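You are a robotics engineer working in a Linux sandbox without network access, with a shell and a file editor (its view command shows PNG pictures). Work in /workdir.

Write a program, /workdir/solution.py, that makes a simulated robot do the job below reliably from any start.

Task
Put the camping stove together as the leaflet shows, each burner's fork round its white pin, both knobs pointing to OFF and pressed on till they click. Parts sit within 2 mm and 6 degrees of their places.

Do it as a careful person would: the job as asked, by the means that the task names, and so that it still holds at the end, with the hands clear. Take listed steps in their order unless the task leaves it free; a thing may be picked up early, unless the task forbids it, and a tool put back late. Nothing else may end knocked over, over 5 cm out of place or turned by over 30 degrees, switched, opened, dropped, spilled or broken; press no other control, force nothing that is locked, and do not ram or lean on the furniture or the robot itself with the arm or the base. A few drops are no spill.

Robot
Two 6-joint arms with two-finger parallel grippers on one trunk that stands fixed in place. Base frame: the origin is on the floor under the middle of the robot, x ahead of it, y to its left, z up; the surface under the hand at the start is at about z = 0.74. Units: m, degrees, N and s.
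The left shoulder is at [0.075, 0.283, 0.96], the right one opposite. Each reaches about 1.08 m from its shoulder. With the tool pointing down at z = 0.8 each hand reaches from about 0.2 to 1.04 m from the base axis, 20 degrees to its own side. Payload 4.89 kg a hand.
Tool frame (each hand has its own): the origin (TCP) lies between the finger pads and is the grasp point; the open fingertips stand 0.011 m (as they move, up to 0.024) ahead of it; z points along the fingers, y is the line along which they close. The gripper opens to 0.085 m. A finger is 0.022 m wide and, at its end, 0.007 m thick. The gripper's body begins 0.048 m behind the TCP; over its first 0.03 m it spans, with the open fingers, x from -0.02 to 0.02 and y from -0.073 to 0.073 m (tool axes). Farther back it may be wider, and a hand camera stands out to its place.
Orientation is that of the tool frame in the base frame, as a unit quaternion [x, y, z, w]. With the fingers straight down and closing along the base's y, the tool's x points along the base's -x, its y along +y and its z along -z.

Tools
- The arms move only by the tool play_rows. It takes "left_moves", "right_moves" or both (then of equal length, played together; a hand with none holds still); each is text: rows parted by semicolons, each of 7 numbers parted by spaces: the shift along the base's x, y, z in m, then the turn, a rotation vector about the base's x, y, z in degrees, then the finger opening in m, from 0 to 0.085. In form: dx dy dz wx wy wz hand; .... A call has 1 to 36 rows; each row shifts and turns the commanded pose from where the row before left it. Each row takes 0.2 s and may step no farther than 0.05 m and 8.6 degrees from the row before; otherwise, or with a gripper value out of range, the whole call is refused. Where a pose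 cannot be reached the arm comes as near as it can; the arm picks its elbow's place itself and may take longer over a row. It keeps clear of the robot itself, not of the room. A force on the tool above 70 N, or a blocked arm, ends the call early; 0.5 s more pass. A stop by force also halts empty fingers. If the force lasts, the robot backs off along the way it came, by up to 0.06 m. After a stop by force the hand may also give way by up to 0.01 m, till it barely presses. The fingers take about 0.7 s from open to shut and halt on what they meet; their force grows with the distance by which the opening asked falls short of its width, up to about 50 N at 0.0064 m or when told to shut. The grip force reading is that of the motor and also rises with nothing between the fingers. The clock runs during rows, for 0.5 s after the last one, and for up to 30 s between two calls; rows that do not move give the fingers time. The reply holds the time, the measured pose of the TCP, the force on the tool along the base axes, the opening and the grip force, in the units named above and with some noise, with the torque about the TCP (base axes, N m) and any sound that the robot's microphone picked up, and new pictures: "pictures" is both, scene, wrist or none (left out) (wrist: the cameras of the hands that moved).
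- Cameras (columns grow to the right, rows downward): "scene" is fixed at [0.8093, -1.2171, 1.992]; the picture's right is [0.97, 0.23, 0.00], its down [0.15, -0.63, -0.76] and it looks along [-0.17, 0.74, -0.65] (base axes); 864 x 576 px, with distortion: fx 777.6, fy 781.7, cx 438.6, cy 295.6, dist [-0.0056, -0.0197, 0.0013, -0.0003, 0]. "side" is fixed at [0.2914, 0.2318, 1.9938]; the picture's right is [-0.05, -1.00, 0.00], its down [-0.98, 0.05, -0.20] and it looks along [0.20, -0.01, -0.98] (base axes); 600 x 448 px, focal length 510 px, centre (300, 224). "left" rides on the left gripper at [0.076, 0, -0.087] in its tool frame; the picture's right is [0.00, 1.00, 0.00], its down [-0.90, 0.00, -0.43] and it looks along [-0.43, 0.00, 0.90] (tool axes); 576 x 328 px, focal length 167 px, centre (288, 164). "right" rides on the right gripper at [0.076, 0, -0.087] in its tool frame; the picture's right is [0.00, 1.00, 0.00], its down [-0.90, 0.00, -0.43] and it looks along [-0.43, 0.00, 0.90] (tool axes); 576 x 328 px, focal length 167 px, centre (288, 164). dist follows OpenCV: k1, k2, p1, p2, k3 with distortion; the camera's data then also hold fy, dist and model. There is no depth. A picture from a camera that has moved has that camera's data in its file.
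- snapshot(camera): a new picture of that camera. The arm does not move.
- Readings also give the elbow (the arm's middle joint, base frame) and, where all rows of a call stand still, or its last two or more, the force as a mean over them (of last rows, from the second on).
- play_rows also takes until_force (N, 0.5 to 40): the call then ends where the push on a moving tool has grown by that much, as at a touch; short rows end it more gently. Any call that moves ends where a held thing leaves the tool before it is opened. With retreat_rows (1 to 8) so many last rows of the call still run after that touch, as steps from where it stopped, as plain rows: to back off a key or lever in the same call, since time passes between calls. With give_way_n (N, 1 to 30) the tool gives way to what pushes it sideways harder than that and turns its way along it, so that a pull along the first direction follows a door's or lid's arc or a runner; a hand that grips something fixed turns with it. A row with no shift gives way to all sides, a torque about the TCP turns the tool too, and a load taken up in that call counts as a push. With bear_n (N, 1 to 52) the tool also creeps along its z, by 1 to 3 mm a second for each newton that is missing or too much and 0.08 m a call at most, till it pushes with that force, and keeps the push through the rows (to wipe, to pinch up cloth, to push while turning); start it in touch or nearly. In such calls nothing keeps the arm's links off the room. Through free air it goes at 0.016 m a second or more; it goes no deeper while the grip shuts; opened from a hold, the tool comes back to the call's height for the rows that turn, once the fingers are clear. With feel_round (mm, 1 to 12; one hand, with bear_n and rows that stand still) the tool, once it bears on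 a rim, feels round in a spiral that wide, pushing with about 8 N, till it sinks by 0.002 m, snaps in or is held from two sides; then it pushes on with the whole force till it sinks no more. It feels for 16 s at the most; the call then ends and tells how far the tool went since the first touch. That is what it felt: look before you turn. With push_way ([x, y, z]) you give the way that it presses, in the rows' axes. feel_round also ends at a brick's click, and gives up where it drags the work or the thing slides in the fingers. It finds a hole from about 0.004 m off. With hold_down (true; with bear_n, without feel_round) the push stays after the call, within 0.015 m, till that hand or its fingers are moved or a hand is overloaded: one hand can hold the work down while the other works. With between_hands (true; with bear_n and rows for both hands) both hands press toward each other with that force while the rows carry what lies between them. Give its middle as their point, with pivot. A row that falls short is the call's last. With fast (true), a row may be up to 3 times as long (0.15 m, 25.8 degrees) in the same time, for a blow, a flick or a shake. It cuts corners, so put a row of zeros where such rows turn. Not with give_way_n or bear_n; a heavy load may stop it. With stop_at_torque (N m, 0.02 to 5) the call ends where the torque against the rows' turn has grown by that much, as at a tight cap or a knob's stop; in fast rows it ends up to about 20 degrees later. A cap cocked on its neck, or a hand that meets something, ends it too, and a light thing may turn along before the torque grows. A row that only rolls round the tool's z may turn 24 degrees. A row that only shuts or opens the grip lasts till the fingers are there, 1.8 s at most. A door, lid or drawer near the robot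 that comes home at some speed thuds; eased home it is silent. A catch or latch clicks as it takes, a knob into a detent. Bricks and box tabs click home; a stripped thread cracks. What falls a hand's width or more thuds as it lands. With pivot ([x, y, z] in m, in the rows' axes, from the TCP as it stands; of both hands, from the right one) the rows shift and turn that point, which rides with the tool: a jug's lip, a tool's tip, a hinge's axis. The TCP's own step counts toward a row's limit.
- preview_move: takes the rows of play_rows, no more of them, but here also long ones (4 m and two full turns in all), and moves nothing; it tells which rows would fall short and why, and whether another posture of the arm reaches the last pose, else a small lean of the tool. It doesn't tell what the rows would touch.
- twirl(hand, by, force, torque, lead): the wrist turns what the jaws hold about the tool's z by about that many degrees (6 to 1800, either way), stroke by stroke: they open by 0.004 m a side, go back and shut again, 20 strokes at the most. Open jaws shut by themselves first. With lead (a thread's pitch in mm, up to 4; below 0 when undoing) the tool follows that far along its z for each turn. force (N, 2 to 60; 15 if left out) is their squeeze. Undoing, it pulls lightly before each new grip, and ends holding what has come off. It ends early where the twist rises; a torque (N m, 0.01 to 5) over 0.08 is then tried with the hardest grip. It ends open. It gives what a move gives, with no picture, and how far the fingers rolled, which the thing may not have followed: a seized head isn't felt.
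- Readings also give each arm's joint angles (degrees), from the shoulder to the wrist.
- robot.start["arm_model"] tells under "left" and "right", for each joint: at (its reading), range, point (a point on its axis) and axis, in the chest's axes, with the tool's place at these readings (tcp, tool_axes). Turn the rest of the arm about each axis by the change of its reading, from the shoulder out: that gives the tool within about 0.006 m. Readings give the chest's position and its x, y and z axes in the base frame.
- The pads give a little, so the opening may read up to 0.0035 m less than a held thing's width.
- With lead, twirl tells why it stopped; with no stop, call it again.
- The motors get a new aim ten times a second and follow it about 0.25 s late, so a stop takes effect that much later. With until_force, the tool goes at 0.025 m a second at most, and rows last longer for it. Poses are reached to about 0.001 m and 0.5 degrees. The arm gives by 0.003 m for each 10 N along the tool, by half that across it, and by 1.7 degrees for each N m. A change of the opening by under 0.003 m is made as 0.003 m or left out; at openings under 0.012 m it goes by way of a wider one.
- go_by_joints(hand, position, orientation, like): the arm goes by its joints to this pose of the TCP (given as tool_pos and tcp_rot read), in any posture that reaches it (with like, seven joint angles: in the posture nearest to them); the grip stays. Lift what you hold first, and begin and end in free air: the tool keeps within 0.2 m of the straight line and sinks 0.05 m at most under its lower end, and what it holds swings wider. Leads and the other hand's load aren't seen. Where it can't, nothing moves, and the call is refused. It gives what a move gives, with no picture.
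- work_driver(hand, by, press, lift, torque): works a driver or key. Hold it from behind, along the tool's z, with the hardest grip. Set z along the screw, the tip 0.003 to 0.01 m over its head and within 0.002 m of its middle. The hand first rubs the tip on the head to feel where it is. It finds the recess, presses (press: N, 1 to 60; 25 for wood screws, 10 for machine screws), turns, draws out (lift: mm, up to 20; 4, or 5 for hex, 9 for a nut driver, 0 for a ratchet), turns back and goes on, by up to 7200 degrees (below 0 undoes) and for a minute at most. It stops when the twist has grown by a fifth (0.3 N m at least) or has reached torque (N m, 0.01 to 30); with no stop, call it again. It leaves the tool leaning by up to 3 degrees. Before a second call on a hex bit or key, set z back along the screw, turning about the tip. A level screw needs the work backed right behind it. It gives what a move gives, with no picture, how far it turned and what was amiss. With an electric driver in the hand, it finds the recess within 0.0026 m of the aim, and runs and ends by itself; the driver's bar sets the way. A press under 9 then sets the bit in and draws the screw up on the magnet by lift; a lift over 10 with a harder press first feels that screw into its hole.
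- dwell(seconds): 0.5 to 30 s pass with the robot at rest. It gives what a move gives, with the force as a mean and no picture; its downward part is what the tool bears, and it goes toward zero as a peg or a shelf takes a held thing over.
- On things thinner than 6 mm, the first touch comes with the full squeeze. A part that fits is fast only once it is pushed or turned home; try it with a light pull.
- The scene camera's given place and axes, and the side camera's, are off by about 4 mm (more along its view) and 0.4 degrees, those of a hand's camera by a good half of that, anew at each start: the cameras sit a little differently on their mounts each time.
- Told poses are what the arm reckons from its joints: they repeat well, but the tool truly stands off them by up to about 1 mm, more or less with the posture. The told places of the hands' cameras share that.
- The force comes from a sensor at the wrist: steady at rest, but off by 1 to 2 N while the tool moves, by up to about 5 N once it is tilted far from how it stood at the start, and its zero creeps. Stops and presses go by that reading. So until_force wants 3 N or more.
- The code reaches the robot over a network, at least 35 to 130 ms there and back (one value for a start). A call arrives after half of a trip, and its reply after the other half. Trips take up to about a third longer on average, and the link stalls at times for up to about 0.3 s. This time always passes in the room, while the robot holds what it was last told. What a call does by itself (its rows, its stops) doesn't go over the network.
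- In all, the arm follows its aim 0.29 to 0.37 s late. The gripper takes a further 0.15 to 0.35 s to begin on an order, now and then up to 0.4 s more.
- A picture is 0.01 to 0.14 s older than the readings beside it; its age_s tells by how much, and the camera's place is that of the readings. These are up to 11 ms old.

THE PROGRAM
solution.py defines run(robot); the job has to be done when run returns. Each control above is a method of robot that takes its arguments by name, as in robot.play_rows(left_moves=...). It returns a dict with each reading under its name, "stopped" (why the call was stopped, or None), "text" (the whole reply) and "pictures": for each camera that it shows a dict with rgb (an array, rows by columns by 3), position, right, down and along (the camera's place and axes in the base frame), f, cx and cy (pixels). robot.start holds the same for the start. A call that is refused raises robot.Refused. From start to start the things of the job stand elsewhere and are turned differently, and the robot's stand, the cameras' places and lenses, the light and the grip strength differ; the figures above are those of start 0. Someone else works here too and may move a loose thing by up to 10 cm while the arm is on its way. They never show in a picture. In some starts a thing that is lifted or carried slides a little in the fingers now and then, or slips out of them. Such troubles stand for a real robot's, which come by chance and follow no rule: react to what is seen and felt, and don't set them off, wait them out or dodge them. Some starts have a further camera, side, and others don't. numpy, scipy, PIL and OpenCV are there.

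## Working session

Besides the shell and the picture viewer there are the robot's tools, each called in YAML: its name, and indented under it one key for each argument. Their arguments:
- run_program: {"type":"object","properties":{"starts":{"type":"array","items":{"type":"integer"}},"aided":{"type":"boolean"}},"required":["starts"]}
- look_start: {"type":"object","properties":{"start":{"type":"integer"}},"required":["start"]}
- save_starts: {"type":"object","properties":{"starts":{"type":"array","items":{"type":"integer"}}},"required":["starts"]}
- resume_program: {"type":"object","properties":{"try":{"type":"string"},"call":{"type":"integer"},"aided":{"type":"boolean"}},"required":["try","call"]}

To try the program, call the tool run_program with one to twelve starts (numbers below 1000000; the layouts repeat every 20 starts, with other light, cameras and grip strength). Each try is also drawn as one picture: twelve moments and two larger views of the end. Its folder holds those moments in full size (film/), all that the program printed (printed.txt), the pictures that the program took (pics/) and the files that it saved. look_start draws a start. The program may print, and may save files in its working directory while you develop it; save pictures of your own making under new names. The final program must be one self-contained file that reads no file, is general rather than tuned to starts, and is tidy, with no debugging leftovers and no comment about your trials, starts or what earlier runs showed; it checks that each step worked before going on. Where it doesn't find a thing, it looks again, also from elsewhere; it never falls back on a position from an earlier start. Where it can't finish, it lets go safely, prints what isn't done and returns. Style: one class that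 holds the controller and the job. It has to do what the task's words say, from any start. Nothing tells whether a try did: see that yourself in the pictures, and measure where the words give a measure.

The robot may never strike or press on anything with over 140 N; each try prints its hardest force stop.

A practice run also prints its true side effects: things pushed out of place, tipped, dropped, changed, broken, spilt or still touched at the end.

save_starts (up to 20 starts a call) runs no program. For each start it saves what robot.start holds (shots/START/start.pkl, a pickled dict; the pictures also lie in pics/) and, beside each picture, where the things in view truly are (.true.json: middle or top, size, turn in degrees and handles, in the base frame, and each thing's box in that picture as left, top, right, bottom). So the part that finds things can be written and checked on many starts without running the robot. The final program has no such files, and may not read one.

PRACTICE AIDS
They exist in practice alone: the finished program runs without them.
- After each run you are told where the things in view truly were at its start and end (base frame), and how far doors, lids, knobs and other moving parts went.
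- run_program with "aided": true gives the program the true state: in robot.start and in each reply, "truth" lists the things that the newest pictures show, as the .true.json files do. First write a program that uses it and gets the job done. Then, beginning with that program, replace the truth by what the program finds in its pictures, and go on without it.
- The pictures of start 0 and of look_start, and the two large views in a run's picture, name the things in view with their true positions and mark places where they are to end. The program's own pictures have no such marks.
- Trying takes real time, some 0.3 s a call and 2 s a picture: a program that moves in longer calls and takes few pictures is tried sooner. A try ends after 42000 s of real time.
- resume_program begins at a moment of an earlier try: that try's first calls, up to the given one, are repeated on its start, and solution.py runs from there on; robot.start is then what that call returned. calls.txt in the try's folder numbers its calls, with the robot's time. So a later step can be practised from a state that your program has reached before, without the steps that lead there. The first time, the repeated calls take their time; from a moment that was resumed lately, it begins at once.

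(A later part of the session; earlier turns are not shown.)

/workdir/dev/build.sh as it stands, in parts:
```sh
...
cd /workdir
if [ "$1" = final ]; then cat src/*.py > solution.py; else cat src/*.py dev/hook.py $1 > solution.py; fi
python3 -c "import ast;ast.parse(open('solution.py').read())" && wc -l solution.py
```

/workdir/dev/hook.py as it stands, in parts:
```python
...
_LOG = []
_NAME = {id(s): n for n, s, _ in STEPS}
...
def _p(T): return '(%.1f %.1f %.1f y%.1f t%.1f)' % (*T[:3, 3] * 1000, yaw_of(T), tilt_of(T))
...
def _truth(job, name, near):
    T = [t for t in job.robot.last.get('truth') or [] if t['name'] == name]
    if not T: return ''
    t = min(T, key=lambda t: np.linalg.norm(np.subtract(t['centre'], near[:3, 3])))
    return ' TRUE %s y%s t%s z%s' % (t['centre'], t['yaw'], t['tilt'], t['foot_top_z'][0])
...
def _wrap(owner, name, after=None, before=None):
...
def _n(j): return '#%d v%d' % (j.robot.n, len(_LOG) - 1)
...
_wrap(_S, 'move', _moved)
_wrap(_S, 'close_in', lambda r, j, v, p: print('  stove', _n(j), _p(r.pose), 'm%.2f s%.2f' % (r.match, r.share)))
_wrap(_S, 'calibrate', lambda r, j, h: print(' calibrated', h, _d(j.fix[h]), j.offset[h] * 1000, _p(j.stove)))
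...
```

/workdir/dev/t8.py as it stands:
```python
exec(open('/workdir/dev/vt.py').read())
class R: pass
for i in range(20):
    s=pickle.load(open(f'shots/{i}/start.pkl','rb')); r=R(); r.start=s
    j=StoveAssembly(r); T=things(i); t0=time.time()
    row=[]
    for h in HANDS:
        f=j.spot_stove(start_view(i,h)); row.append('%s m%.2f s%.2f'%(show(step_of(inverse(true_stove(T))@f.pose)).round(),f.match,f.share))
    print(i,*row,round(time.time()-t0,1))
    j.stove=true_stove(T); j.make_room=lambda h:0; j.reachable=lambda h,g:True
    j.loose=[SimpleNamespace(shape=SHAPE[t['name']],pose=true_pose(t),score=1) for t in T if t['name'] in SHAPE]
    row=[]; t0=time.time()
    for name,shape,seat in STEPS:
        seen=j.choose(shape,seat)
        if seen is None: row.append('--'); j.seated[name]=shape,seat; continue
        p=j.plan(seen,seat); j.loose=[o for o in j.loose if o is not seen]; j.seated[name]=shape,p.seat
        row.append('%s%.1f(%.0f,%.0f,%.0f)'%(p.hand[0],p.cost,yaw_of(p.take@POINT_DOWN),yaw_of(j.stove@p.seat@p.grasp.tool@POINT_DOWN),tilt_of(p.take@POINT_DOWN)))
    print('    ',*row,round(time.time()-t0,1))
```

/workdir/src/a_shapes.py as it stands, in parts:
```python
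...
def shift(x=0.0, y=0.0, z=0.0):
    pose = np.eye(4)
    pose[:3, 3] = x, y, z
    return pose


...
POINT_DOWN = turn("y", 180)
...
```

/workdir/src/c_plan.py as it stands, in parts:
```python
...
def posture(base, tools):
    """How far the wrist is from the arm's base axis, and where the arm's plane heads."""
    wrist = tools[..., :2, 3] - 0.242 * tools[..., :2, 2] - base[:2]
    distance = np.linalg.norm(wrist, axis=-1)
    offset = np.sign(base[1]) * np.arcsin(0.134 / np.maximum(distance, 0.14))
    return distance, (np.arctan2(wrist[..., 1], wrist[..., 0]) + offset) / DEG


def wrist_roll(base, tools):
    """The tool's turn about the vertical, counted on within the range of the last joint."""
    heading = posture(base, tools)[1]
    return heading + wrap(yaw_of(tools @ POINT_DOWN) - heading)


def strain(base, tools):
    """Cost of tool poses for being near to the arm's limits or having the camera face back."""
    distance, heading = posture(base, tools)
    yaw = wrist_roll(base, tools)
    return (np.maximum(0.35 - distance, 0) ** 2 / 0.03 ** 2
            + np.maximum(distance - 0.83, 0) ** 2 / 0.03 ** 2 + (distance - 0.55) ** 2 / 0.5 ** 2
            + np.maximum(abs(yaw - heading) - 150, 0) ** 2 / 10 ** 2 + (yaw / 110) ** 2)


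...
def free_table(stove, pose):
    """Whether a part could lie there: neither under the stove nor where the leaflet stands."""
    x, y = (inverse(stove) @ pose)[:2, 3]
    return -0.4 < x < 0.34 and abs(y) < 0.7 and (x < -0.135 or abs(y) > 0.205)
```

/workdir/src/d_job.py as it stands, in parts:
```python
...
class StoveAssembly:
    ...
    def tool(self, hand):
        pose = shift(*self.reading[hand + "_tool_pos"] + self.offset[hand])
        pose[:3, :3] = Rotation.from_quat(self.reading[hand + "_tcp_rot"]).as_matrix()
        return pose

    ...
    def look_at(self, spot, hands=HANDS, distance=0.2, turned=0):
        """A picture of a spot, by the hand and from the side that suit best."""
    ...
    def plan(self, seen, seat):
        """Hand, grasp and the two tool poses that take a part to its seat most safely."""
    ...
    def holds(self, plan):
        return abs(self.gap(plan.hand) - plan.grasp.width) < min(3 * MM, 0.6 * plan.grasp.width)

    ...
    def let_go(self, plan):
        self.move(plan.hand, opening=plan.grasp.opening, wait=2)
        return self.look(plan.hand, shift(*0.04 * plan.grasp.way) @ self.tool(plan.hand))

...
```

run_program:
  starts: [15]
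  aided: true

```text
start 15: the program ran to its end; ended at 84 s after 471 calls; force stops 0; side effects: none; picture: runs/009_start15/film.png
truly, at the start (base frame, m): large drip ring middle [0.357, -0.327, 0.747], turned -91.0 degrees; large burner base middle [0.36, 0.411, 0.751], turned 168.0 degrees; large flame ring middle [0.309, 0.058, 0.746], turned -154.0 degrees; large burner top middle [0.266, 0.229, 0.747], turned -75.0 degrees; pan support middle [0.566, 0.472, 0.766], turned -4.0 degrees; small drip ring middle [0.31, 0.6, 0.747], turned -58.0 degrees; small burner base middle [0.279, -0.039, 0.751], turned -113.0 degrees; small flame ring middle [0.265, 0.359, 0.746], turned -95.0 degrees; small burner top middle [0.272, 0.148, 0.747], turned 77.0 degrees; pan support middle [0.545, -0.195, 0.766], turned 124.0 degrees; gas knob middle [0.442, 0.679, 0.753], turned -119.0 degrees; gas knob middle [0.588, -0.395, 0.753], turned -121.0 degrees; camping stove middle [0.477, 0.15, 0.791], turned -90.0 degrees; leaflet middle [0.777, 0.096, 0.873], turned -95.0 degrees
truly, at the end (base frame, m): large drip ring middle [0.357, -0.327, 0.747], turned -91.0 degrees; large burner base middle [0.36, 0.411, 0.751], turned 168.0 degrees; large flame ring middle [0.309, 0.058, 0.746], turned -154.0 degrees; large burner top middle [0.266, 0.229, 0.747], turned -75.0 degrees; pan support middle [0.566, 0.472, 0.766], turned -4.0 degrees; small drip ring middle [0.31, 0.6, 0.747], turned -58.0 degrees; small burner base middle [0.279, -0.039, 0.751], turned -113.0 degrees; small flame ring middle [0.265, 0.359, 0.746], turned -95.0 degrees; small burner top middle [0.272, 0.148, 0.747], turned 77.0 degrees; pan support middle [0.545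, -0.195, 0.766], turned 124.0 degrees; gas knob middle [0.442, 0.679, 0.753], turned -119.0 degrees; gas knob middle [0.588, -0.395, 0.753], turned -121.0 degrees; camping stove middle [0.477, 0.15, 0.791], turned -90.0 degrees; leaflet middle [0.777, 0.096, 0.873], turned -95.0 degrees
0, 1.0, -0.001, 0.0]
left_contact_force: [0.1, 0.4, -0.2]
left_torque: [-0.06, 0.01, 0.01]
left_opening: 0.0853
left_grip_force: 0.1
left_joint angles: [-17.2, -10.7, 0.0, 129.0, 118.3, 89.9, -17.1]
left_elbow: [-0.0129, 0.39, 1.3779]
right_tool_pos: [0.3904, -0.64, 1.1]
right_tcp_rot: [-0.001, 1.0, 0.0, 0.0]
right_contact_force: [-0.3, 0.6, -0.2]
right_torque: [-0.09, -0.03, -0.01]
right_opening: 0.0853
right_grip_force: 0.1
right_joint angles: [-53.4, -16.1, 0.0, 109.9, 93.9, 90.0, -53.5]
right_elbow: [-0.004, -0.3209, 1.368]
left joints allow a turn about the tool's z of: [150.0, -190.0]
chest position: [-0.0, 0.0001, 0.9601]
chest axes: [[1.0, 0.0001, -0.0001], [-0.0001, 1.0, 0.0], [0.0001, 0.0, 1.0]]
left -50 0 0 BBBBB...
left -50 90 0 BBBBB...
left -50 180 0 BBBBB...
left -50 0 20 BBB.....
left -50 0 35 BBB.....
left -50 180 -20 BBB.....
left -50 90 20 BBBB....
left 0 0 0 BBBBB...
left 0 90 0 BBBBB...
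left 0 180 0 BBBBB...
left 0 0 20 B.......
left 0 0 35 ........
left 0 180 -20 B.......
left 0 90 20 BBBB....
left 40 0 0 BBBBB...
left 40 90 0 BBBBB...
left 40 180 0 BBBBB...
left 40 0 20 B.......
left 40 0 35 ........
left 40 180 -20 B.......
left 40 90 20 BBBB....
right -50 0 0 BBBBB...
right -50 90 0 BBBBB...
right -50 180 0 BBBBB...
right -50 0 20 BBB.....
right -50 0 35 BBB.....
right -50 180 -20 BBB.....
right -50 90 20 BBBBB...
right 0 0 0 BBBBB...
right 0 90 0 BBBBB...
right 0 180 0 BBBBB...
right 0 0 20 B.......
right 0 0 35 ........
right 0 180 -20 B.......
right 0 90 20 BBBBB...
right 40 0 0 BBBBB...
right 40 90 0 BBBBB...
right 40 180 0 BBBBB...
right 40 0 20 B.......
right 40 0 35 ........
right 40 180 -20 B.......
right 40 90 20 BBBBB...
park (0.39, 0.64, 1.1) [0.3901, 0.6403, 1.0997] [-0.0041, 0.3209, 1.3678] [-53.5, -16.1, 0.0, 110.0, 93.9, 90.0, -23.4]
0.25 ..OOOO
0.3 ..OOOO
0.35 ......
0.4 ......
park (0.25, 0.72, 1.1) [0.2498, 0.7188, 1.1001] [0.0379, 0.257, 1.352] [-79.9, -22.7, 0.0, 114.1, 91.4, 89.9, -49.9]
0.25 ..oOOO
0.3 ...OOO
0.35 ....OO
0.4 ......
park (0.65, 0.7, 1.1) [0.6498, 0.7002, 1.1001] [0.1821, 0.504, 1.359] [-37.3, 20.3, 0.0, 72.1, 92.3, 90.0, -7.3]
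0.25 ..OOOO
0.3 ..OOOO
0.35 ......
0.4 ......
park (0.4, 0.5, 1.25) [0.3992, 0.5003, 1.2508] [-0.0548, 0.3291, 1.3592] [-35.7, -20.1, 0.0, 90.2, 70.1, 90.3, -5.7]
0.25 ..OOOO
0.3 ..OOOO
0.35 ......
0.4 ......
park (0.06, 0.78, 1.1) [0.0599, 0.7798, 1.0995] [0.1251, 0.277, 1.3551] [-112.0, -21.7, 0.0, 113.6, 91.6, 89.8, -82.1]
0.25 ....OO
0.3 .....O
0.35 .....O
0.4 ......
```

```bash
cd /workdir; grep -v "^  stove" runs/009*/printed.txt | cut -c1-200 | head -110
```

```text
{'left': array([0.1, 0.4, 1. ]), 'right': array([ 0.1, -0.4,  1. ])} time: 8.8
left_tool_pos: [0.4496, 0.3998, 0.9495]
left_tcp_rot: [0.0, 1.0, -0.001, 0.0]
left_contact_force: [0.1, 0.4, -0.2]
left_torque: [-0.06, 0.01, 0.01]
left_opening: 0.0853
left_grip_force: 0.1
left_joint angles: [-17.2, -10.7, 0.0, 129.0, 118.3, 89.9, -17.1]
left_elbow: [-0.0129, 0.39, 1.3779]
right_tool_pos: [0.3904, -0.64, 1.1]
right_tcp_rot: [-0.001, 1.0, 0.0, 0.0]
right_contact_force: [-0.3, 0.6, -0.2]
right_torque: [-0.09, -0.03, -0.01]
right_opening: 0.0853
right_grip_force: 0.1
right_joint angles: [-53.4, -16.1, 0.0, 109.9, 93.9, 90.0, -53.5]
right_elbow: [-0.004, -0.3209, 1.368]
left joints allow a turn about the tool's z of: [150.0, -190.0]
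chest position: [-0.0, 0.0001, 0.9601]
chest axes: [[1.0, 0.0001, -0.0001], [-0.0001, 1.0, 0.0], [0.0001, 0.0, 1.0]]
left -50 0 0 BBBBB...
left -50 90 0 BBBBB...
left -50 180 0 BBBBB...
left -50 0 20 BBB.....
left -50 0 35 BBB.....
left -50 180 -20 BBB.....
left -50 90 20 BBBB....
left 0 0 0 BBBBB...
left 0 90 0 BBBBB...
left 0 180 0 BBBBB...
left 0 0 20 B.......
left 0 0 35 ........
left 0 180 -20 B.......
left 0 90 20 BBBB....
left 40 0 0 BBBBB...
left 40 90 0 BBBBB...
left 40 180 0 BBBBB...
left 40 0 20 B.......
left 40 0 35 ........
left 40 180 -20 B.......
left 40 90 20 BBBB....
right -50 0 0 BBBBB...
right -50 90 0 BBBBB...
right -50 180 0 BBBBB...
right -50 0 20 BBB.....
right -50 0 35 BBB.....
right -50 180 -20 BBB.....
right -50 90 20 BBBBB...
right 0 0 0 BBBBB...
right 0 90 0 BBBBB...
right 0 180 0 BBBBB...
right 0 0 20 B.......
right 0 0 35 ........
right 0 180 -20 B.......
right 0 90 20 BBBBB...
right 40 0 0 BBBBB...
right 40 90 0 BBBBB...
right 40 180 0 BBBBB...
right 40 0 20 B.......
right 40 0 35 ........
right 40 180 -20 B.......
right 40 90 20 BBBBB...
park (0.39, 0.64, 1.1) [0.3901, 0.6403, 1.0997] [-0.0041, 0.3209, 1.3678] [-53.5, -16.1, 0.0, 110.0, 93.9, 90.0, -23.4]
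0.25 ..OOOO
0.3 ..OOOO
0.35 ......
0.4 ......
park (0.25, 0.72, 1.1) [0.2498, 0.7188, 1.1001] [0.0379, 0.257, 1.352] [-79.9, -22.7, 0.0, 114.1, 91.4, 89.9, -49.9]
0.25 ..oOOO
0.3 ...OOO
0.35 ....OO
0.4 ......
park (0.65, 0.7, 1.1) [0.6498, 0.7002, 1.1001] [0.1821, 0.504, 1.359] [-37.3, 20.3, 0.0, 72.1, 92.3, 90.0, -7.3]
0.25 ..OOOO
0.3 ..OOOO
0.35 ......
0.4 ......
park (0.4, 0.5, 1.25) [0.3992, 0.5003, 1.2508] [-0.0548, 0.3291, 1.3592] [-35.7, -20.1, 0.0, 90.2, 70.1, 90.3, -5.7]
0.25 ..OOOO
0.3 ..OOOO
0.35 ......
0.4 ......
park (0.06, 0.78, 1.1) [0.0599, 0.7798, 1.0995] [0.1251, 0.277, 1.3551] [-112.0, -21.7, 0.0, 113.6, 91.6, 89.8, -82.1]
0.25 ....OO
0.3 .....O
0.35 .....O
0.4 ......
```

```bash
cd /workdir
python3 - <<'E'
def sub(path,a,b):
    s=open(path).read(); assert s.count(a)==1,(a,s.count(a)); open(path,'w').write(s.replace(a,b))
A='src/a_shapes.py'; V='src/b_vision.py'; J='src/d_job.py'; P='src/c_plan.py'
sub(P,'''    yaw = wrist_roll(base, tools)
    return (np.maximum(0.35 - distance, 0) ** 2 / 0.03 ** 2
''','''    yaw = wrist_roll(base, tools)
    other_shoulder = posture(base * (1, -0.82, 1) + (0.11, 0, 0), tools)[0]
    return (np.maximum(0.34 - distance, 0) ** 2 / 0.03 ** 2
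            + np.maximum(0.3 - other_shoulder, 0) ** 2 / 0.03 ** 2
''')
H='dev/hook.py'
sub(H,"_wrap(_S, 'close_in'","""def _lost(j, shape, plan):
    spot = j.tool(plan.hand)[:3, 3].copy(); j.let_go(plan)
    spot[2] = j.table if free_table(j.stove, shift(*spot)) else j.stove[2, 3]
    print('  LOST at', _p(j.tool(plan.hand) @ POINT_DOWN))
    for turned in (0, 60, -60):
        v = j.look_at(spot, (plan.hand,), 0.12, turned); _LOG[v.index]['notes']['lost'] = spot
    print('  FELL', _n(j), _truth(j, _NAME[id(shape)], shift(*spot)))
_wrap(_S, 'place', lambda r, j, shape, plan, *a: j.holds(plan) or _lost(j, shape, plan))
_wrap(_S, 'close_in'""")
E
dev/build.sh; python3 dev/t8.py 2>&1 | cut -c1-220 | tail -12
```

```text
1247 solution.py
14 [-1. -4. -3. -0.  0. -0.] m0.36 s1.00 [-3.  0.  2.  0.  1.  1.] m0.33 s0.78 3.8
     l6.0(8,0,21) l6.0(2,0,21) l4.7(-39,-40,20) r2.7(139,-40,0) l0.5(5,0,0) l0.6(7,0,0) l2.1(-1,0,0) l2.1(-1,0,0) l2.5(42,45,0) r5.4(-128,-45,0) l0.6(88,0,0) r0.4(50,0,0) 1.2
15 [ 1. -1. -4. -1. -0.  0.] m0.49 s1.00 [-2.  3. -4.  0. -0.  0.] m0.45 s0.49 3.8
     l6.2(-31,-15,21) l6.1(-13,0,21) l2.5(-62,40,10) l0.6(-23,-0,0) l0.6(-4,0,0) l3.9(-20,0,20) l3.4(-45,0,10) l2.2(2,0,0) l2.3(41,-45,0) r0.7(-11,-45,0) l0.2(-29,0,0) r0.1(-31,0,0) 1.1
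16 [ 5. -3. -5. -1.  0.  0.] m0.56 s0.94 [   3. -194.   -1.   -1.    0.    1.] m0.15 s0.97 3.9
     l6.1(-8,0,21) l6.0(-4,0,21) l2.5(42,40,10) l1.1(-64,20,0) l0.5(-3,0,0) l2.1(-12,0,10) l2.1(3,0,0) l2.1(2,0,0) l2.3(42,-45,0) r0.7(-2,-45,0) l5.7(31,180,0) r2.9(-27,180,0) 1.1
17 [-2. -2. -3.  0.  0.  1.] m0.30 s0.90 [ -81. -388.   -6.   -1.    1. -102.] m0.16 s0.91 3.8
     l6.0(9,0,21) l6.0(-10,0,21) l1.6(82,-40,0) r1.9(-100,40,0) l0.5(7,0,0) l0.8(36,0,0) l2.1(-19,0,0) l2.1(6,0,0) l2.3(29,45,0) r1.0(-30,-45,0) l1.3(123,0,0) r0.8(-89,0,0) 1.1
18 [-2. -1.  1.  0.  0.  0.] m0.47 s1.00 [ -72. -453.   -8.    0.    1.  -55.] m0.16 s0.94 4.0
     r6.1(12,-0,21) l6.1(-12,0,21) l2.2(-62,40,10) r2.4(124,-40,0) l0.5(-5,0,0) l0.7(23,0,0) l2.1(-23,0,0) l2.1(2,0,0) l2.8(85,45,0) r0.7(21,-45,0) r0.3(52,0,0) l0.6(87,0,0) 1.1
19 [-1. -2. -1. -0. -0.  0.] m0.56 s0.77 [-3.  4.  1.  1.  0.  0.] m0.46 s0.74 4.0
     l6.1(17,-15,21) l6.0(-2,0,21) l2.5(16,-0,20) r1.3(75,-20,0) l0.6(-4,0,0) l3.2(-13,0,20) l3.0(-1,0,10) l2.0(0,0,0) l2.3(43,-45,0) r0.8(-31,-45,0) l0.6(64,0,0) r0.1(31,0,0) 1.1
```

```bash
cd /workdir; ls; wc -l src/*.py dev/*.py; cat dev/hook.py; cat dev/build.sh
```

```text
dev
m.png
m2.png
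pics
runs
shots
solution.py
src
start0
   307 src/a_shapes.py
   305 src/b_vision.py
   152 src/c_plan.py
   383 src/d_job.py
    40 dev/ba1.py
    40 dev/base.py
    17 dev/e1.py
    27 dev/e2.py
    22 dev/e3.py
    55 dev/e4.py
   100 dev/hook.py
    46 dev/inst.py
    27 dev/lay.py
    30 dev/p1.py
    26 dev/refit.py
    10 dev/t1.py
    15 dev/t10.py
    29 dev/t11.py
     7 dev/t12.py
    14 dev/t13.py
    12 dev/t14.py
    19 dev/t15.py
    21 dev/t16.py
    26 dev/t2.py
    22 dev/t3.py
    17 dev/t4.py
    12 dev/t5.py
    16 dev/t6.py
    28 dev/t7.py
    18 dev/t8.py
     8 dev/t9.py
    87 dev/tools.py
    44 dev/vt.py
  1982 total


# ================================================================ development hook
import pickle as _pickle, functools as _ft, time as _time
np.set_printoptions(precision=1, suppress=True, linewidth=200)
_LOG = []
_NAME = {id(s): n for n, s, _ in STEPS}
_NAME[id(SUPPORT)] = 'pan support'; _NAME[id(KNOB)] = 'gas knob'
def _p(T): return '(%.1f %.1f %.1f y%.1f t%.1f)' % (*T[:3, 3] * 1000, yaw_of(T), tilt_of(T))
def _d(T): d = step_of(T); return str(np.r_[d[:3] / MM, d[3:] / DEG])
class _Robot:
    def __init__(s, r): s.r = r; s.start = r.start; s.Refused = r.Refused; s.n = 0; s.last = r.start; s.pics = 0
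    def __getattr__(s, name):
        f = getattr(s.r, name)
        def call(**kw):
            r = f(**kw); s.n += 1
            if name == 'preview_move':
                if 'short' in r['text']: print('   #%d preview' % s.n, r['text'][:200])
                return r
            s.last = r
            if r.get('pictures'): s.pics += 1
            if r.get('heard'): print('   #%d heard' % s.n, r['heard'])
            if r['stopped'] and 'as much as was asked' not in r['stopped']: print('   #%d STOP' % s.n, r['stopped'])
            if 'bear_n' in kw: print('   #%d' % s.n, [l for l in r['text'].split('\n') if not l.startswith(('left_', 'right_', 'chest', 'time', 'truth'))][:4], [(r[h + '_tool_pos'], r[h + '_contact_force']) for h in HANDS if h + '_moves' in kw])
            return r
        return call
def _truth(job, name, near):
    T = [t for t in job.robot.last.get('truth') or [] if t['name'] == name]
    if not T: return ''
    t = min(T, key=lambda t: np.linalg.norm(np.subtract(t['centre'], near[:3, 3])))
    return ' TRUE %s y%s t%s z%s' % (t['centre'], t['yaw'], t['tilt'], t['foot_top_z'][0])
_CTX = []
def _wrap(owner, name, after=None, before=None):
    f = getattr(owner, name) if owner else globals()[name]
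    @_ft.wraps(f)
    def g(*a, **k):
        if before: before(*a, **k)
        _CTX.append(name)
        try: r = f(*a, **k)
        finally: _CTX.pop()
        if after: after(r, *a, **k)
        return r
    if owner: setattr(owner, name, g)
    else: globals()[name] = g
_JOB = [None]
_mv = make_view
def make_view(picture, tool, opening, fix, offset):
    v = _mv(picture, tool, opening, fix, offset); j = _JOB[0]
    if j:
        v.index = len(_LOG)
        _LOG.append(dict(picture={**picture, 'rgb': None}, png=cv2.imencode('.png', picture['rgb'])[1], tool=tool, opening=opening, fix=fix, offset=offset, stove=j.stove, table=j.table,
                         seated={k: p for k, (s, p) in j.seated.items()}, ctx=list(_CTX), part=getattr(j, '_part', None), call=j.robot.n, truth=j.robot.last.get('truth'), notes={}))
    return v
_S = StoveAssembly
def _n(j): return '#%d v%d' % (j.robot.n, len(_LOG) - 1)
def _begin(j, name, *a, **k): j._part = name; print('==', name, _n(j), 't=%.0f' % j.reading['time'])
_wrap(_S, 'install', before=_begin)
def _moved(r, j, hand, *goals, **k):
    if r and goals and 'until_force' not in k and np.linalg.norm(j.tool(hand)[:3, 3] - goals[-1][:3, 3]) > 0.003:
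        print('   SHORT', _n(j), hand, _p(j.tool(hand) @ POINT_DOWN), _p(goals[-1] @ POINT_DOWN), [l for l in j.reading['text'].split('\n') if 'short' in l])
_wrap(_S, 'move', _moved)
def _lost(j, shape, plan):
    spot = j.tool(plan.hand)[:3, 3].copy(); j.let_go(plan)
    spot[2] = j.table if free_table(j.stove, shift(*spot)) else j.stove[2, 3]
    print('  LOST at', _p(j.tool(plan.hand) @ POINT_DOWN))
    for turned in (0, 60, -60):
        v = j.look_at(spot, (plan.hand,), 0.12, turned); _LOG[v.index]['notes']['lost'] = spot
    print('  FELL', _n(j), _truth(j, _NAME[id(shape)], shift(*spot)))
_wrap(_S, 'place', lambda r, j, shape, plan, *a: j.holds(plan) or _lost(j, shape, plan))
_wrap(_S, 'close_in', lambda r, j, v, p: print('  stove', _n(j), _p(r.pose), 'm%.2f s%.2f' % (r.match, r.share)))
_wrap(_S, 'calibrate', lambda r, j, h: print(' calibrated', h, _d(j.fix[h]), j.offset[h] * 1000, _p(j.stove)))
_wrap(_S, 'follow_stove', lambda r, j, *a, **k: print('  follow', _n(j), _p(j.stove)))
def _scan(r, j, v, c, span):
    _LOG[v.index]['notes']['scan'] = (c, span)
    print('  scan', _n(j), '; '.join('%s %.2f (%.0f %.0f y%.0f)' % (_NAME[id(s.shape)].replace('burner ', '').replace('large ', 'L').replace('small ', 'S').replace(' ring', '').replace('pan ', '').replace('gas ', ''), s.score, *s.pose[:2, 3] * 1000, yaw_of(s.pose)) for s in j.loose if abs(s.pose[:2, 3] - c[:2]).max() < span))
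_wrap(_S, 'scan', _scan)
_wrap(_S, 'plan', lambda r, j, seen, *a, **k: print('  plan', _n(j), r and '%s cost %.1f take %s put yaw %.0f' % (r.hand, r.cost, _p(r.take @ POINT_DOWN), yaw_of(j.stove @ r.seat @ r.grasp.tool @ POINT_DOWN))))
def _mu(r, v, shape, pose, **k):
    if _CTX and _CTX[-1] == 'pick':
        _LOG[v.index]['notes']['upright'] = r.pose
        print('  close', _n(_JOB[0]), _p(r.pose), 'score %.2f' % r.score, _truth(_JOB[0], _NAME[id(shape)], r.pose))
_wrap(None, 'measure_upright', lambda r, *a, **k: _mu(r, *a[:3]))
def _ih(r, v, shape, held, *a, **k):
    _LOG[v.index]['notes']['held'] = (held, r.pose); pads = shift(0, 0, 0.015)
    print('  held', _n(_JOB[0]), _d(inverse(pads) @ r.pose @ inverse(held) @ pads), 'm%.2f' % r.match, 'SLID' * bool(r.slid), _p(v.tool @ r.pose), _truth(_JOB[0], _NAME[id(shape)], v.tool))
_wrap(None, 'in_hand', _ih)
_wrap(_S, 'pick', lambda r, j, seen, plan: print('  pick', _n(j), r is not None, 'gap %.1f' % (j.gap(plan.hand) * 1000)))
_wrap(_S, 'set_down', lambda r, j, hand, goal, *a, **k: print('  down', _n(j), r, (j.tool(hand)[:3, 3] - goal[:3, 3]) * 1000, j.reading[hand + '_contact_force']))
_wrap(_S, 'place', lambda r, j, shape, plan, *a, **k: print('  place', _n(j), r, 'gap %.1f' % (j.gap(plan.hand) * 1000), _p(j.tool(plan.hand) @ POINT_DOWN)))
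def _insp(r, j, v, shape, seat, *a, **k):
    _LOG[v.index]['notes']['seat'] = seat
    print('  inspect', _n(j), 'BAD' if r is None else _d(inverse(seat) @ r), _truth(j, _NAME[id(shape)], j.stove @ seat))
_wrap(_S, 'inspect', _insp)
def run(robot):
    t0 = _time.time(); c0 = _time.process_time()
    job = _JOB[0] = StoveAssembly(_Robot(robot))
    try: job.run()
    finally:
        _pickle.dump(_LOG, open('log.pkl', 'wb'))
        print('calls', job.robot.n, 'pictures', job.robot.pics, 'time', job.reading['time'], 'real %.0f cpu %.0f' % (_time.time() - t0, _time.process_time() - c0))
#!/bin/sh
cd /workdir
if [ "$1" = final ]; then cat src/*.py > solution.py; else cat src/*.py dev/hook.py $1 > solution.py; fi
python3 -c "import ast;ast.parse(open('solution.py').read())" && wc -l solution.py
```

```bash
cd /workdir; cat src/d_job.py
```

```text
# ---------------------------------------------------------------- the job

WIDE = 0.085
HOVER = {"drip ring": 40, "burner base": 18, "flame ring": 13, "burner top": 12,
         "pan support": 12, "gas knob": 20}


class StoveAssembly:
    """Moves the two arms, keeps track of what lies where, and fits the parts in order."""

    def __init__(self, robot):
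        self.robot = robot
        self.reading = robot.start
        self.base = {hand: np.array(robot.start["arm_model"][hand]["point"][0])
                     + robot.start["chest position"] for hand in HANDS}
        self.opening = dict.fromkeys(HANDS, WIDE)
        self.fix = dict.fromkeys(HANDS, np.eye(4))
        self.offset = dict.fromkeys(HANDS, np.zeros(3))
        self.stove = None
        self.table = TABLE_Z
        self.loose = []
        self.seated = {}
        self.heard = ""

    # ------------------------------------------------------------ moving

    def tool(self, hand):
        pose = shift(*self.reading[hand + "_tool_pos"] + self.offset[hand])
        pose[:3, :3] = Rotation.from_quat(self.reading[hand + "_tcp_rot"]).as_matrix()
        return pose

    def gap(self, hand):
        return max(self.reading[hand + "_opening"], 0)

    def move(self, hand, *goals, opening=None, stride=0.04, wait=0, pictures="none", **guards):
        """Plays the way through the goals; tells whether it ran to its end."""
        if opening is not None:
            self.opening[hand] = opening
        poses = path(self.base[hand], [self.tool(hand), *goals], stride)
        rows = rows_of(poses + poses[-1:] * wait, self.opening[hand])
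        for first in range(0, len(rows), 36):
            self.reading = self.robot.play_rows(
                **{hand + "_moves": ";".join(rows[first:first + 36])}, **guards,
                pictures=pictures if first + 36 >= len(rows) else "none")
            self.heard += str(self.reading.get("heard") or "")
            if self.reading["stopped"]:
                return False
        return True

    def align(self, hand, goal):
        """Moves to the goal, and again while the joints' friction leaves the tool off it."""
        for _ in range(3):
            if not self.move(hand, goal, until_force=10) or apart(self.tool(hand), goal) < 0.5 * MM:
                break

    def look(self, hand, *goals, opening=None):
        """Moves through the goals and takes a picture with that hand's camera."""
        self.move(hand, *goals, opening=opening, wait=1, pictures="wrist")
        picture = (self.reading.get("pictures") or {}).get(hand)
        if picture is None:
            picture = self.robot.snapshot(camera=hand)["pictures"][hand]
        return self.view(hand, picture)

    def view(self, hand, picture):
        return make_view(picture, self.tool(hand), self.gap(hand), self.fix[hand],
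                         self.offset[hand])

    def route(self, hand, goal, start=None, load=None, without=None):
        """Waypoints to the goal: over all known things, and in front of the leaflet."""
        start = self.tool(hand) if start is None else start
        corners = [start, goal]
        for pose in (start, goal) if apart(start, goal) > 0.06 else ():
            behind = (inverse(self.stove) @ pose)[0, 3] - 0.03
            if behind > 0.03:
                corners.insert(-1, shift(*-behind * self.stove[:3, 0]) @ pose)
        points = hand_points(WIDE) if load is None else np.vstack([hand_points(0.06), load])
        level = np.array(path(self.base[hand], [raised(pose, 0) for pose in corners], 0.01))
        points = carry(level, points)
        heights = relief(self.stove, self.bodies(without))[-1][map_cells(points)]
        z = (np.maximum(heights, self.table) - points[..., 2]).max() + 0.012
        z = max(z + 0.02, self.table + 0.11) if load is None else z
        return [raised(pose, max(z, pose[2, 3])) for pose in corners] + [goal]

    def reachable(self, hand, goals):
        poses = path(self.base[hand], [self.tool(hand), *goals], 0.25, 50, pause=0)
        rows = ";".join(rows_of(poses, self.opening[hand]))
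        try:
            return "fall short" not in self.robot.preview_move(**{hand + "_moves": rows})["text"]
        except self.robot.Refused:
            return False

    def park(self, hand):
        x, y, _ = self.base[hand]
        goal = shift(x + 0.33, y + 0.22 * np.sign(y), self.table + 0.36) @ POINT_DOWN
        if np.linalg.norm(self.tool(hand)[:3, 3] - goal[:3, 3]) > 0.03:
            self.move(hand, *self.route(hand, goal))

    def make_room(self, hand):
        self.park(HANDS[1 - HANDS.index(hand)])

    # ------------------------------------------------------------ finding

    def on_stove(self):
        return ([(MOUNTS[size], self.stove @ shift(0, y * MM, 0)) for size, y in BURNER_Y.items()]
                + [(shape, self.stove @ pose) for shape, pose in self.seated.values()])

    def bodies(self, without=None):
        """Shape and pose of all that stands on the stove or lies on the table."""
        return self.on_stove() + [(seen.shape, seen.pose) for seen in self.loose
                                  if seen is not without]

    def spot_stove(self, view):
        """The best fit of the stove anywhere in the picture."""
        plate = self.table + PLATE_HEIGHT
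        plane = from_above(view, plate + 3 * MM, view.camera[:3, 3] + (0.15, 0, 0), 0.55, 3 * MM)
        guesses = sweep(plane, STOVE, plate, range(-180, 180, 3), count=2)
        guesses += [pose @ shift(-0.042) @ turn("z", 180) for pose in guesses]
        return max((self.close_in(view, pose) for pose in guesses), key=lambda seen: seen.match)

    def close_in(self, view, pose):
        """The fit of the stove from a pose that may be a centimetre off."""
        steps = np.arange(-10, 11, 2.5) * MM
        pose = search(view, STOVE, pose, {0: steps, 1: steps, 2: steps[1::3],
                                          5: np.arange(-1.5, 2, 1.5) * DEG})[0]
        return fit(view, STOVE, pose, spread(5, 5, 5, 1, 1, 2))

    def find_stove(self):
        pictures = self.robot.start["pictures"]
        views = itertools.chain(
            (self.view(hand, pictures[hand]) for hand in HANDS if hand in pictures),
            (self.look(hand, raised(self.tool(hand), z), shift(x, y, z) @ POINT_DOWN, opening=WIDE)
             for x in (0.5, 0.7, 0.4) for z in (self.table + 0.32,)
             for hand, y in (("left", 0.2), ("right", -0.25), ("left", 0.5), ("right", 0.0))))
        for view in views:
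            seen = self.spot_stove(view)
            if seen.match > 0.28 and seen.share > 0.4:
                self.stove = upright(seen.pose)
                return
        raise RuntimeError("the stove was not found")

    def calibrate(self, hand):
        """Learns where the hand's camera truly sits, from views of the bare stove."""
        self.make_room(hand)
        known = self.stove
        spot = self.stove @ shift(-0.04, 0.03 * np.sign(self.base[hand][1]), 0.1)
        sightings = []
        for yaw, lean in ((0, 0), (0, 25), (75, 10), (0, -25), (-75, 10), (30, -15), (-30, 20)):
            pose = shift(*spot[:3, 3]) @ turn("z", yaw) @ turn("y", lean) @ POINT_DOWN
            view = self.look(hand, *self.route(hand, within_reach(self.base[hand], pose)),
                             opening=WIDE)
            seen = self.close_in(view, self.stove) if sightings else self.spot_stove(view)
            if seen.match > 0.35:
                sightings.append((view, seen))
                self.fix[hand], stove = hand_eye(sightings, upright(seen.pose))
                self.stove = upright(stove)
            if len(sightings) == 5:
                break
        if len(sightings) < 3:
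            raise RuntimeError(f"the {hand} camera does not make out the stove")
        if hand != HANDS[0]:
            self.offset[hand] = known[:3, 3] - self.stove[:3, 3]
            self.stove = known
        self.table = self.stove[2, 3] - PLATE_HEIGHT

    def follow_stove(self, view, covers=()):
        """Measures the stove anew; it may have been shifted."""
        covers = [*self.on_stove(), *covers]
        seen = fit(view, STOVE, self.stove, spread(3, 3, 0.7, 0.05, 0.05, 1), covers=covers)
        if seen.match < 0.25:
            seen = max(seen, self.spot_stove(view), key=lambda seen: seen.match)
        if seen.match > 0.25:
            self.stove = upright(seen.pose)

    def scan(self, view, centre, span):
        """Renews what is known of the loose parts within span of a centre."""
        view = masked(view, [carry(self.stove, STOVE_BODY)])
        wanted = [shape for shape in SHAPES if any(
            shape is other and name not in self.seated for name, other, _ in STEPS)]
        sightings = [seen for seen in recognise(view, wanted, self.table, centre, span)
                     if free_table(self.stove, seen.pose)]
        for seen in self.loose:
            in_view = (abs(seen.pose[:2, 3] - centre[:2]).max() < span - seen.shape.radius
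                       and in_sight(view, carry(seen.pose, seen.shape.points), []).mean() > 0.8)
            sightings.append(measure_upright(view, seen.shape, seen.pose) if in_view else seen)
        self.loose = distinct(sightings)

    def look_at(self, spot, hands=HANDS, distance=0.2, turned=0):
        """A picture of a spot, by the hand and from the side that suit best."""
        tools = np.array([shift(*spot) @ turn("z", yaw + turned) @ turn("y", lean) @ POINT_DOWN
                          @ shift(-0.045, 0, -distance)
                          for yaw in (0, -30, 30) for lean in (10, 0, 20, -10, -25)])
        crowded = crowding(relief(self.stove, self.bodies()), self.stove,
                           carry(tools, hand_points(WIDE)))
        costs = np.array([crowded + strain(self.base[hand], tools) for hand in hands])
        best, pick = np.unravel_index((costs + 0.02 * np.arange(len(tools))).argmin(), costs.shape)
        hand = hands[best]
        self.make_room(hand)
        goal = within_reach(self.base[hand], tools[pick])
        return self.look(hand, *self.route(hand, goal), opening=WIDE)

    def survey(self, hand, turned=0):
        """Looks over the table on one hand's side of the stove."""
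        side = np.sign(self.base[hand][1])
        for x, y in ((-0.21, 0.1), (-0.17, 0.38), (0.06, 0.42)):
            spot = carry(self.stove, (x, side * y, -PLATE_HEIGHT))
            self.scan(self.look_at(spot, (hand,), turned=turned), spot, 0.26)

    def choose(self, shape, seat):
        """The sighting to take for a seat: the surest one, or of twins the nearer one."""
        count = sum(other is shape and name not in self.seated for name, other, _ in STEPS)
        best = [seen for seen in self.loose if seen.shape is shape][:count]
        return min(best, key=lambda seen: apart(seen.pose, self.stove @ seat), default=None)

    # ------------------------------------------------------------ handling

    def plan(self, seen, seat):
        """Hand, grasp and the two tool poses that take a part to its seat most safely."""
        maps = relief(self.stove, self.bodies(without=seen))
        lying, seats = alike(seen.shape, seen.pose), alike(seen.shape, seat)
        plans = []
        for grasp in grasps(seen.shape):
            points = hand_points(grasp.opening)
            ends = lying @ grasp.tool, self.stove @ seats @ grasp.tool
            crowded = [crowding(maps, self.stove, carry(tools, points)) for tools in ends]
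            for hand in HANDS:
                take, put = (cost + strain(self.base[hand], tools)
                             for cost, tools in zip(crowded, ends))
                plans += [SimpleNamespace(
                    cost=grasp.cost + take[i] + put.min(), hand=hand, grasp=grasp,
                    take=ends[0][i], seat=seats[put.argmin()]) for i in take.argsort()[:3]]
        for plan in sorted(plans, key=lambda plan: plan.cost)[:25]:
            self.make_room(plan.hand)
            put = self.stove @ plan.seat @ plan.grasp.tool
            if self.reachable(plan.hand, self.route(plan.hand, plan.take)
                              + self.route(plan.hand, put, start=plan.take)):
                return plan
        return None

    def holds(self, plan):
        return abs(self.gap(plan.hand) - plan.grasp.width) < min(3 * MM, 0.6 * plan.grasp.width)

    def approach(self, shape, seat):
        """Brings a hand over the part, planning anew until it is seen to lie as planned."""
        for _ in range(5):
            seen = self.choose(shape, seat)
            plan = seen and self.plan(seen, seat)
            if not plan:
                return None, None
            spot = seen.pose[:3, 3]
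            self.scan(self.look_at(spot, (plan.hand,), 0.1 + shape.height), spot, 0.2)
            for now in self.loose:
                if now.shape is shape and agree(shape, now.pose, seen.pose, 8 * MM, 12):
                    plan.take = planar(shape, seen.pose, now.pose) @ plan.take
                    return now, plan
        return None, None

    def pick(self, seen, plan):
        """Takes the part and lifts it clear; returns its pose in the tool frame, or None."""
        hand, grasp, shape = plan.hand, plan.grasp, seen.shape
        hover = shift(*0.035 * grasp.way) @ plan.take
        view = self.look(hand, *self.route(hand, hover), opening=grasp.opening)
        steps = np.arange(-4.5, 5, 1.5) * MM
        now = measure_upright(view, shape, search(view, shape, seen.pose, {0: steps, 1: steps})[0])
        if now.score < 0.3 or not agree(shape, now.pose, seen.pose, 8 * MM, 12):
            return None
        take = planar(shape, seen.pose, now.pose) @ plan.take
        self.move(hand, shift(*0.028 * grasp.way) @ take)
        self.move(hand, take, stride=0.006, until_force=8)
        if np.linalg.norm(self.tool(hand)[:3, 3] - take[:3, 3]) > 2.5 * MM:
            self.move(hand, shift(*0.035 * grasp.way) @ take)
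            return None
        self.move(hand, opening=0, wait=2)
        if not self.holds(plan):
            self.let_go(plan)
            return None
        self.loose = [other for other in self.loose if other is not seen]
        held = inverse(self.tool(hand)) @ take @ inverse(grasp.tool)
        held[1, 3] = inverse(grasp.tool)[1, 3]
        self.move(hand, shift(0, 0, 0.015) @ self.tool(hand))
        return held if self.holds(plan) else None

    def let_go(self, plan):
        self.move(plan.hand, opening=plan.grasp.opening, wait=2)
        return self.look(plan.hand, shift(*0.04 * plan.grasp.way) @ self.tool(plan.hand))

    def place(self, shape, plan, held):
        """Carries the part to its seat and sets it in; tells whether it went all the way down."""
        hand = plan.hand
        above = shift(0, 0, HOVER[shape.kind] * MM)
        way = self.route(hand, shift(0, 0, 0.008) @ above @ self.stove @ plan.seat @ inverse(held),
                         load=carry(held, shape.points))
        for attempt in range(5):
            view = self.look(hand, *way)
            if not self.holds(plan):
                return False
            now = in_hand(view, shape, held)
            held = now.pose if now.slid else held
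            self.follow_stove(view, [(shape, view.tool @ now.pose)])
            goal = self.stove @ plan.seat @ inverse(now.pose)
            way = [above @ goal]
            if apart(view.tool, goal) > 2.5 * MM:
                continue
            self.align(hand, shift(0, 0, -3 * MM) @ above @ goal)
            if self.set_down(hand, goal, shape) and self.holds(plan):
                return True
            way.insert(0, raised(self.tool(hand), way[0][2, 3]))
        return False

    def set_down(self, hand, goal, shape):
        """Lowers the held part into its seat, lightly at first; knobs are pressed till they click."""
        self.heard = ""
        for force in (5, 12, 20) if shape is KNOB else (5, 10):
            self.move(hand, raised(self.tool(hand), goal[2, 3] - 4 * MM), stride=0.004,
                      until_force=force)
            short = self.tool(hand)[2, 3] - goal[2, 3]
            if short < (5 if shape is KNOB else 2) * MM:
                return self.press(hand) if shape is KNOB else True
        return False

    def press(self, hand):
        for force in (30, 52, 52, None):
            clicked = "snap" in self.heard or "click" in self.heard
            if clicked or not force:
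                return clicked
            self.move(hand, wait=8, bear_n=force, push_way=[0, 0, -1])

    def put_back(self, seen, plan):
        """Sets the held part down where it was taken."""
        hand = plan.hand
        load = carry(inverse(plan.grasp.tool), seen.shape.points)
        self.move(hand, *self.route(hand, shift(0, 0, 0.02) @ plan.take, load=load))
        self.move(hand, shift(0, 0, -3 * MM) @ plan.take, stride=0.005, until_force=5)
        self.loose.append(seen)

    def inspect(self, view, shape, seat):
        """The part's pose in the stove's frame if it is seen to sit right, else None."""
        self.follow_stove(view, [(shape, self.stove @ seat)])
        seen = fit(view, shape, self.stove @ seat, spread(1, 1, 2, 2, 2, 3), covers=self.on_stove())
        pose = inverse(self.stove) @ seen.pose
        sits = (seen.match > 0.3 and agree(shape, pose, seat, 2 * MM, 5) and tilt_of(pose) < 4
                and abs(pose[2, 3] - seat[2, 3]) < 2.5 * MM)
        return pose if sits else None

    def install(self, name, shape, seat):
        for attempt in range(6):
            seen, plan = self.approach(shape, seat)
            if plan is None:
                for hand in HANDS:
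                    self.survey(hand, turned=(0, 40, -40)[attempt % 3])
                continue
            held = self.pick(seen, plan)
            if held is None:
                continue
            placed = self.place(shape, plan, held)
            if not placed and self.holds(plan):
                self.put_back(seen, plan)
            view = self.let_go(plan)
            if placed:
                self.inspect(view, shape, plan.seat)
                self.seated[name] = shape, plan.seat
                return
        raise RuntimeError(f"the {name} could not be fitted")

    def run(self):
        try:
            self.find_stove()
            for hand in HANDS:
                self.calibrate(hand)
                self.survey(hand)
            for step in STEPS:
                self.install(*step)
        except RuntimeError as trouble:
            print("Stopped:", trouble)
        for hand in HANDS:
            self.park(hand)
        missing = [name for name, _, _ in STEPS if name not in self.seated]
        print("Not done: " + ", ".join(missing) if missing else "The stove is assembled.")


def run(robot):
    StoveAssembly(robot).run()
```

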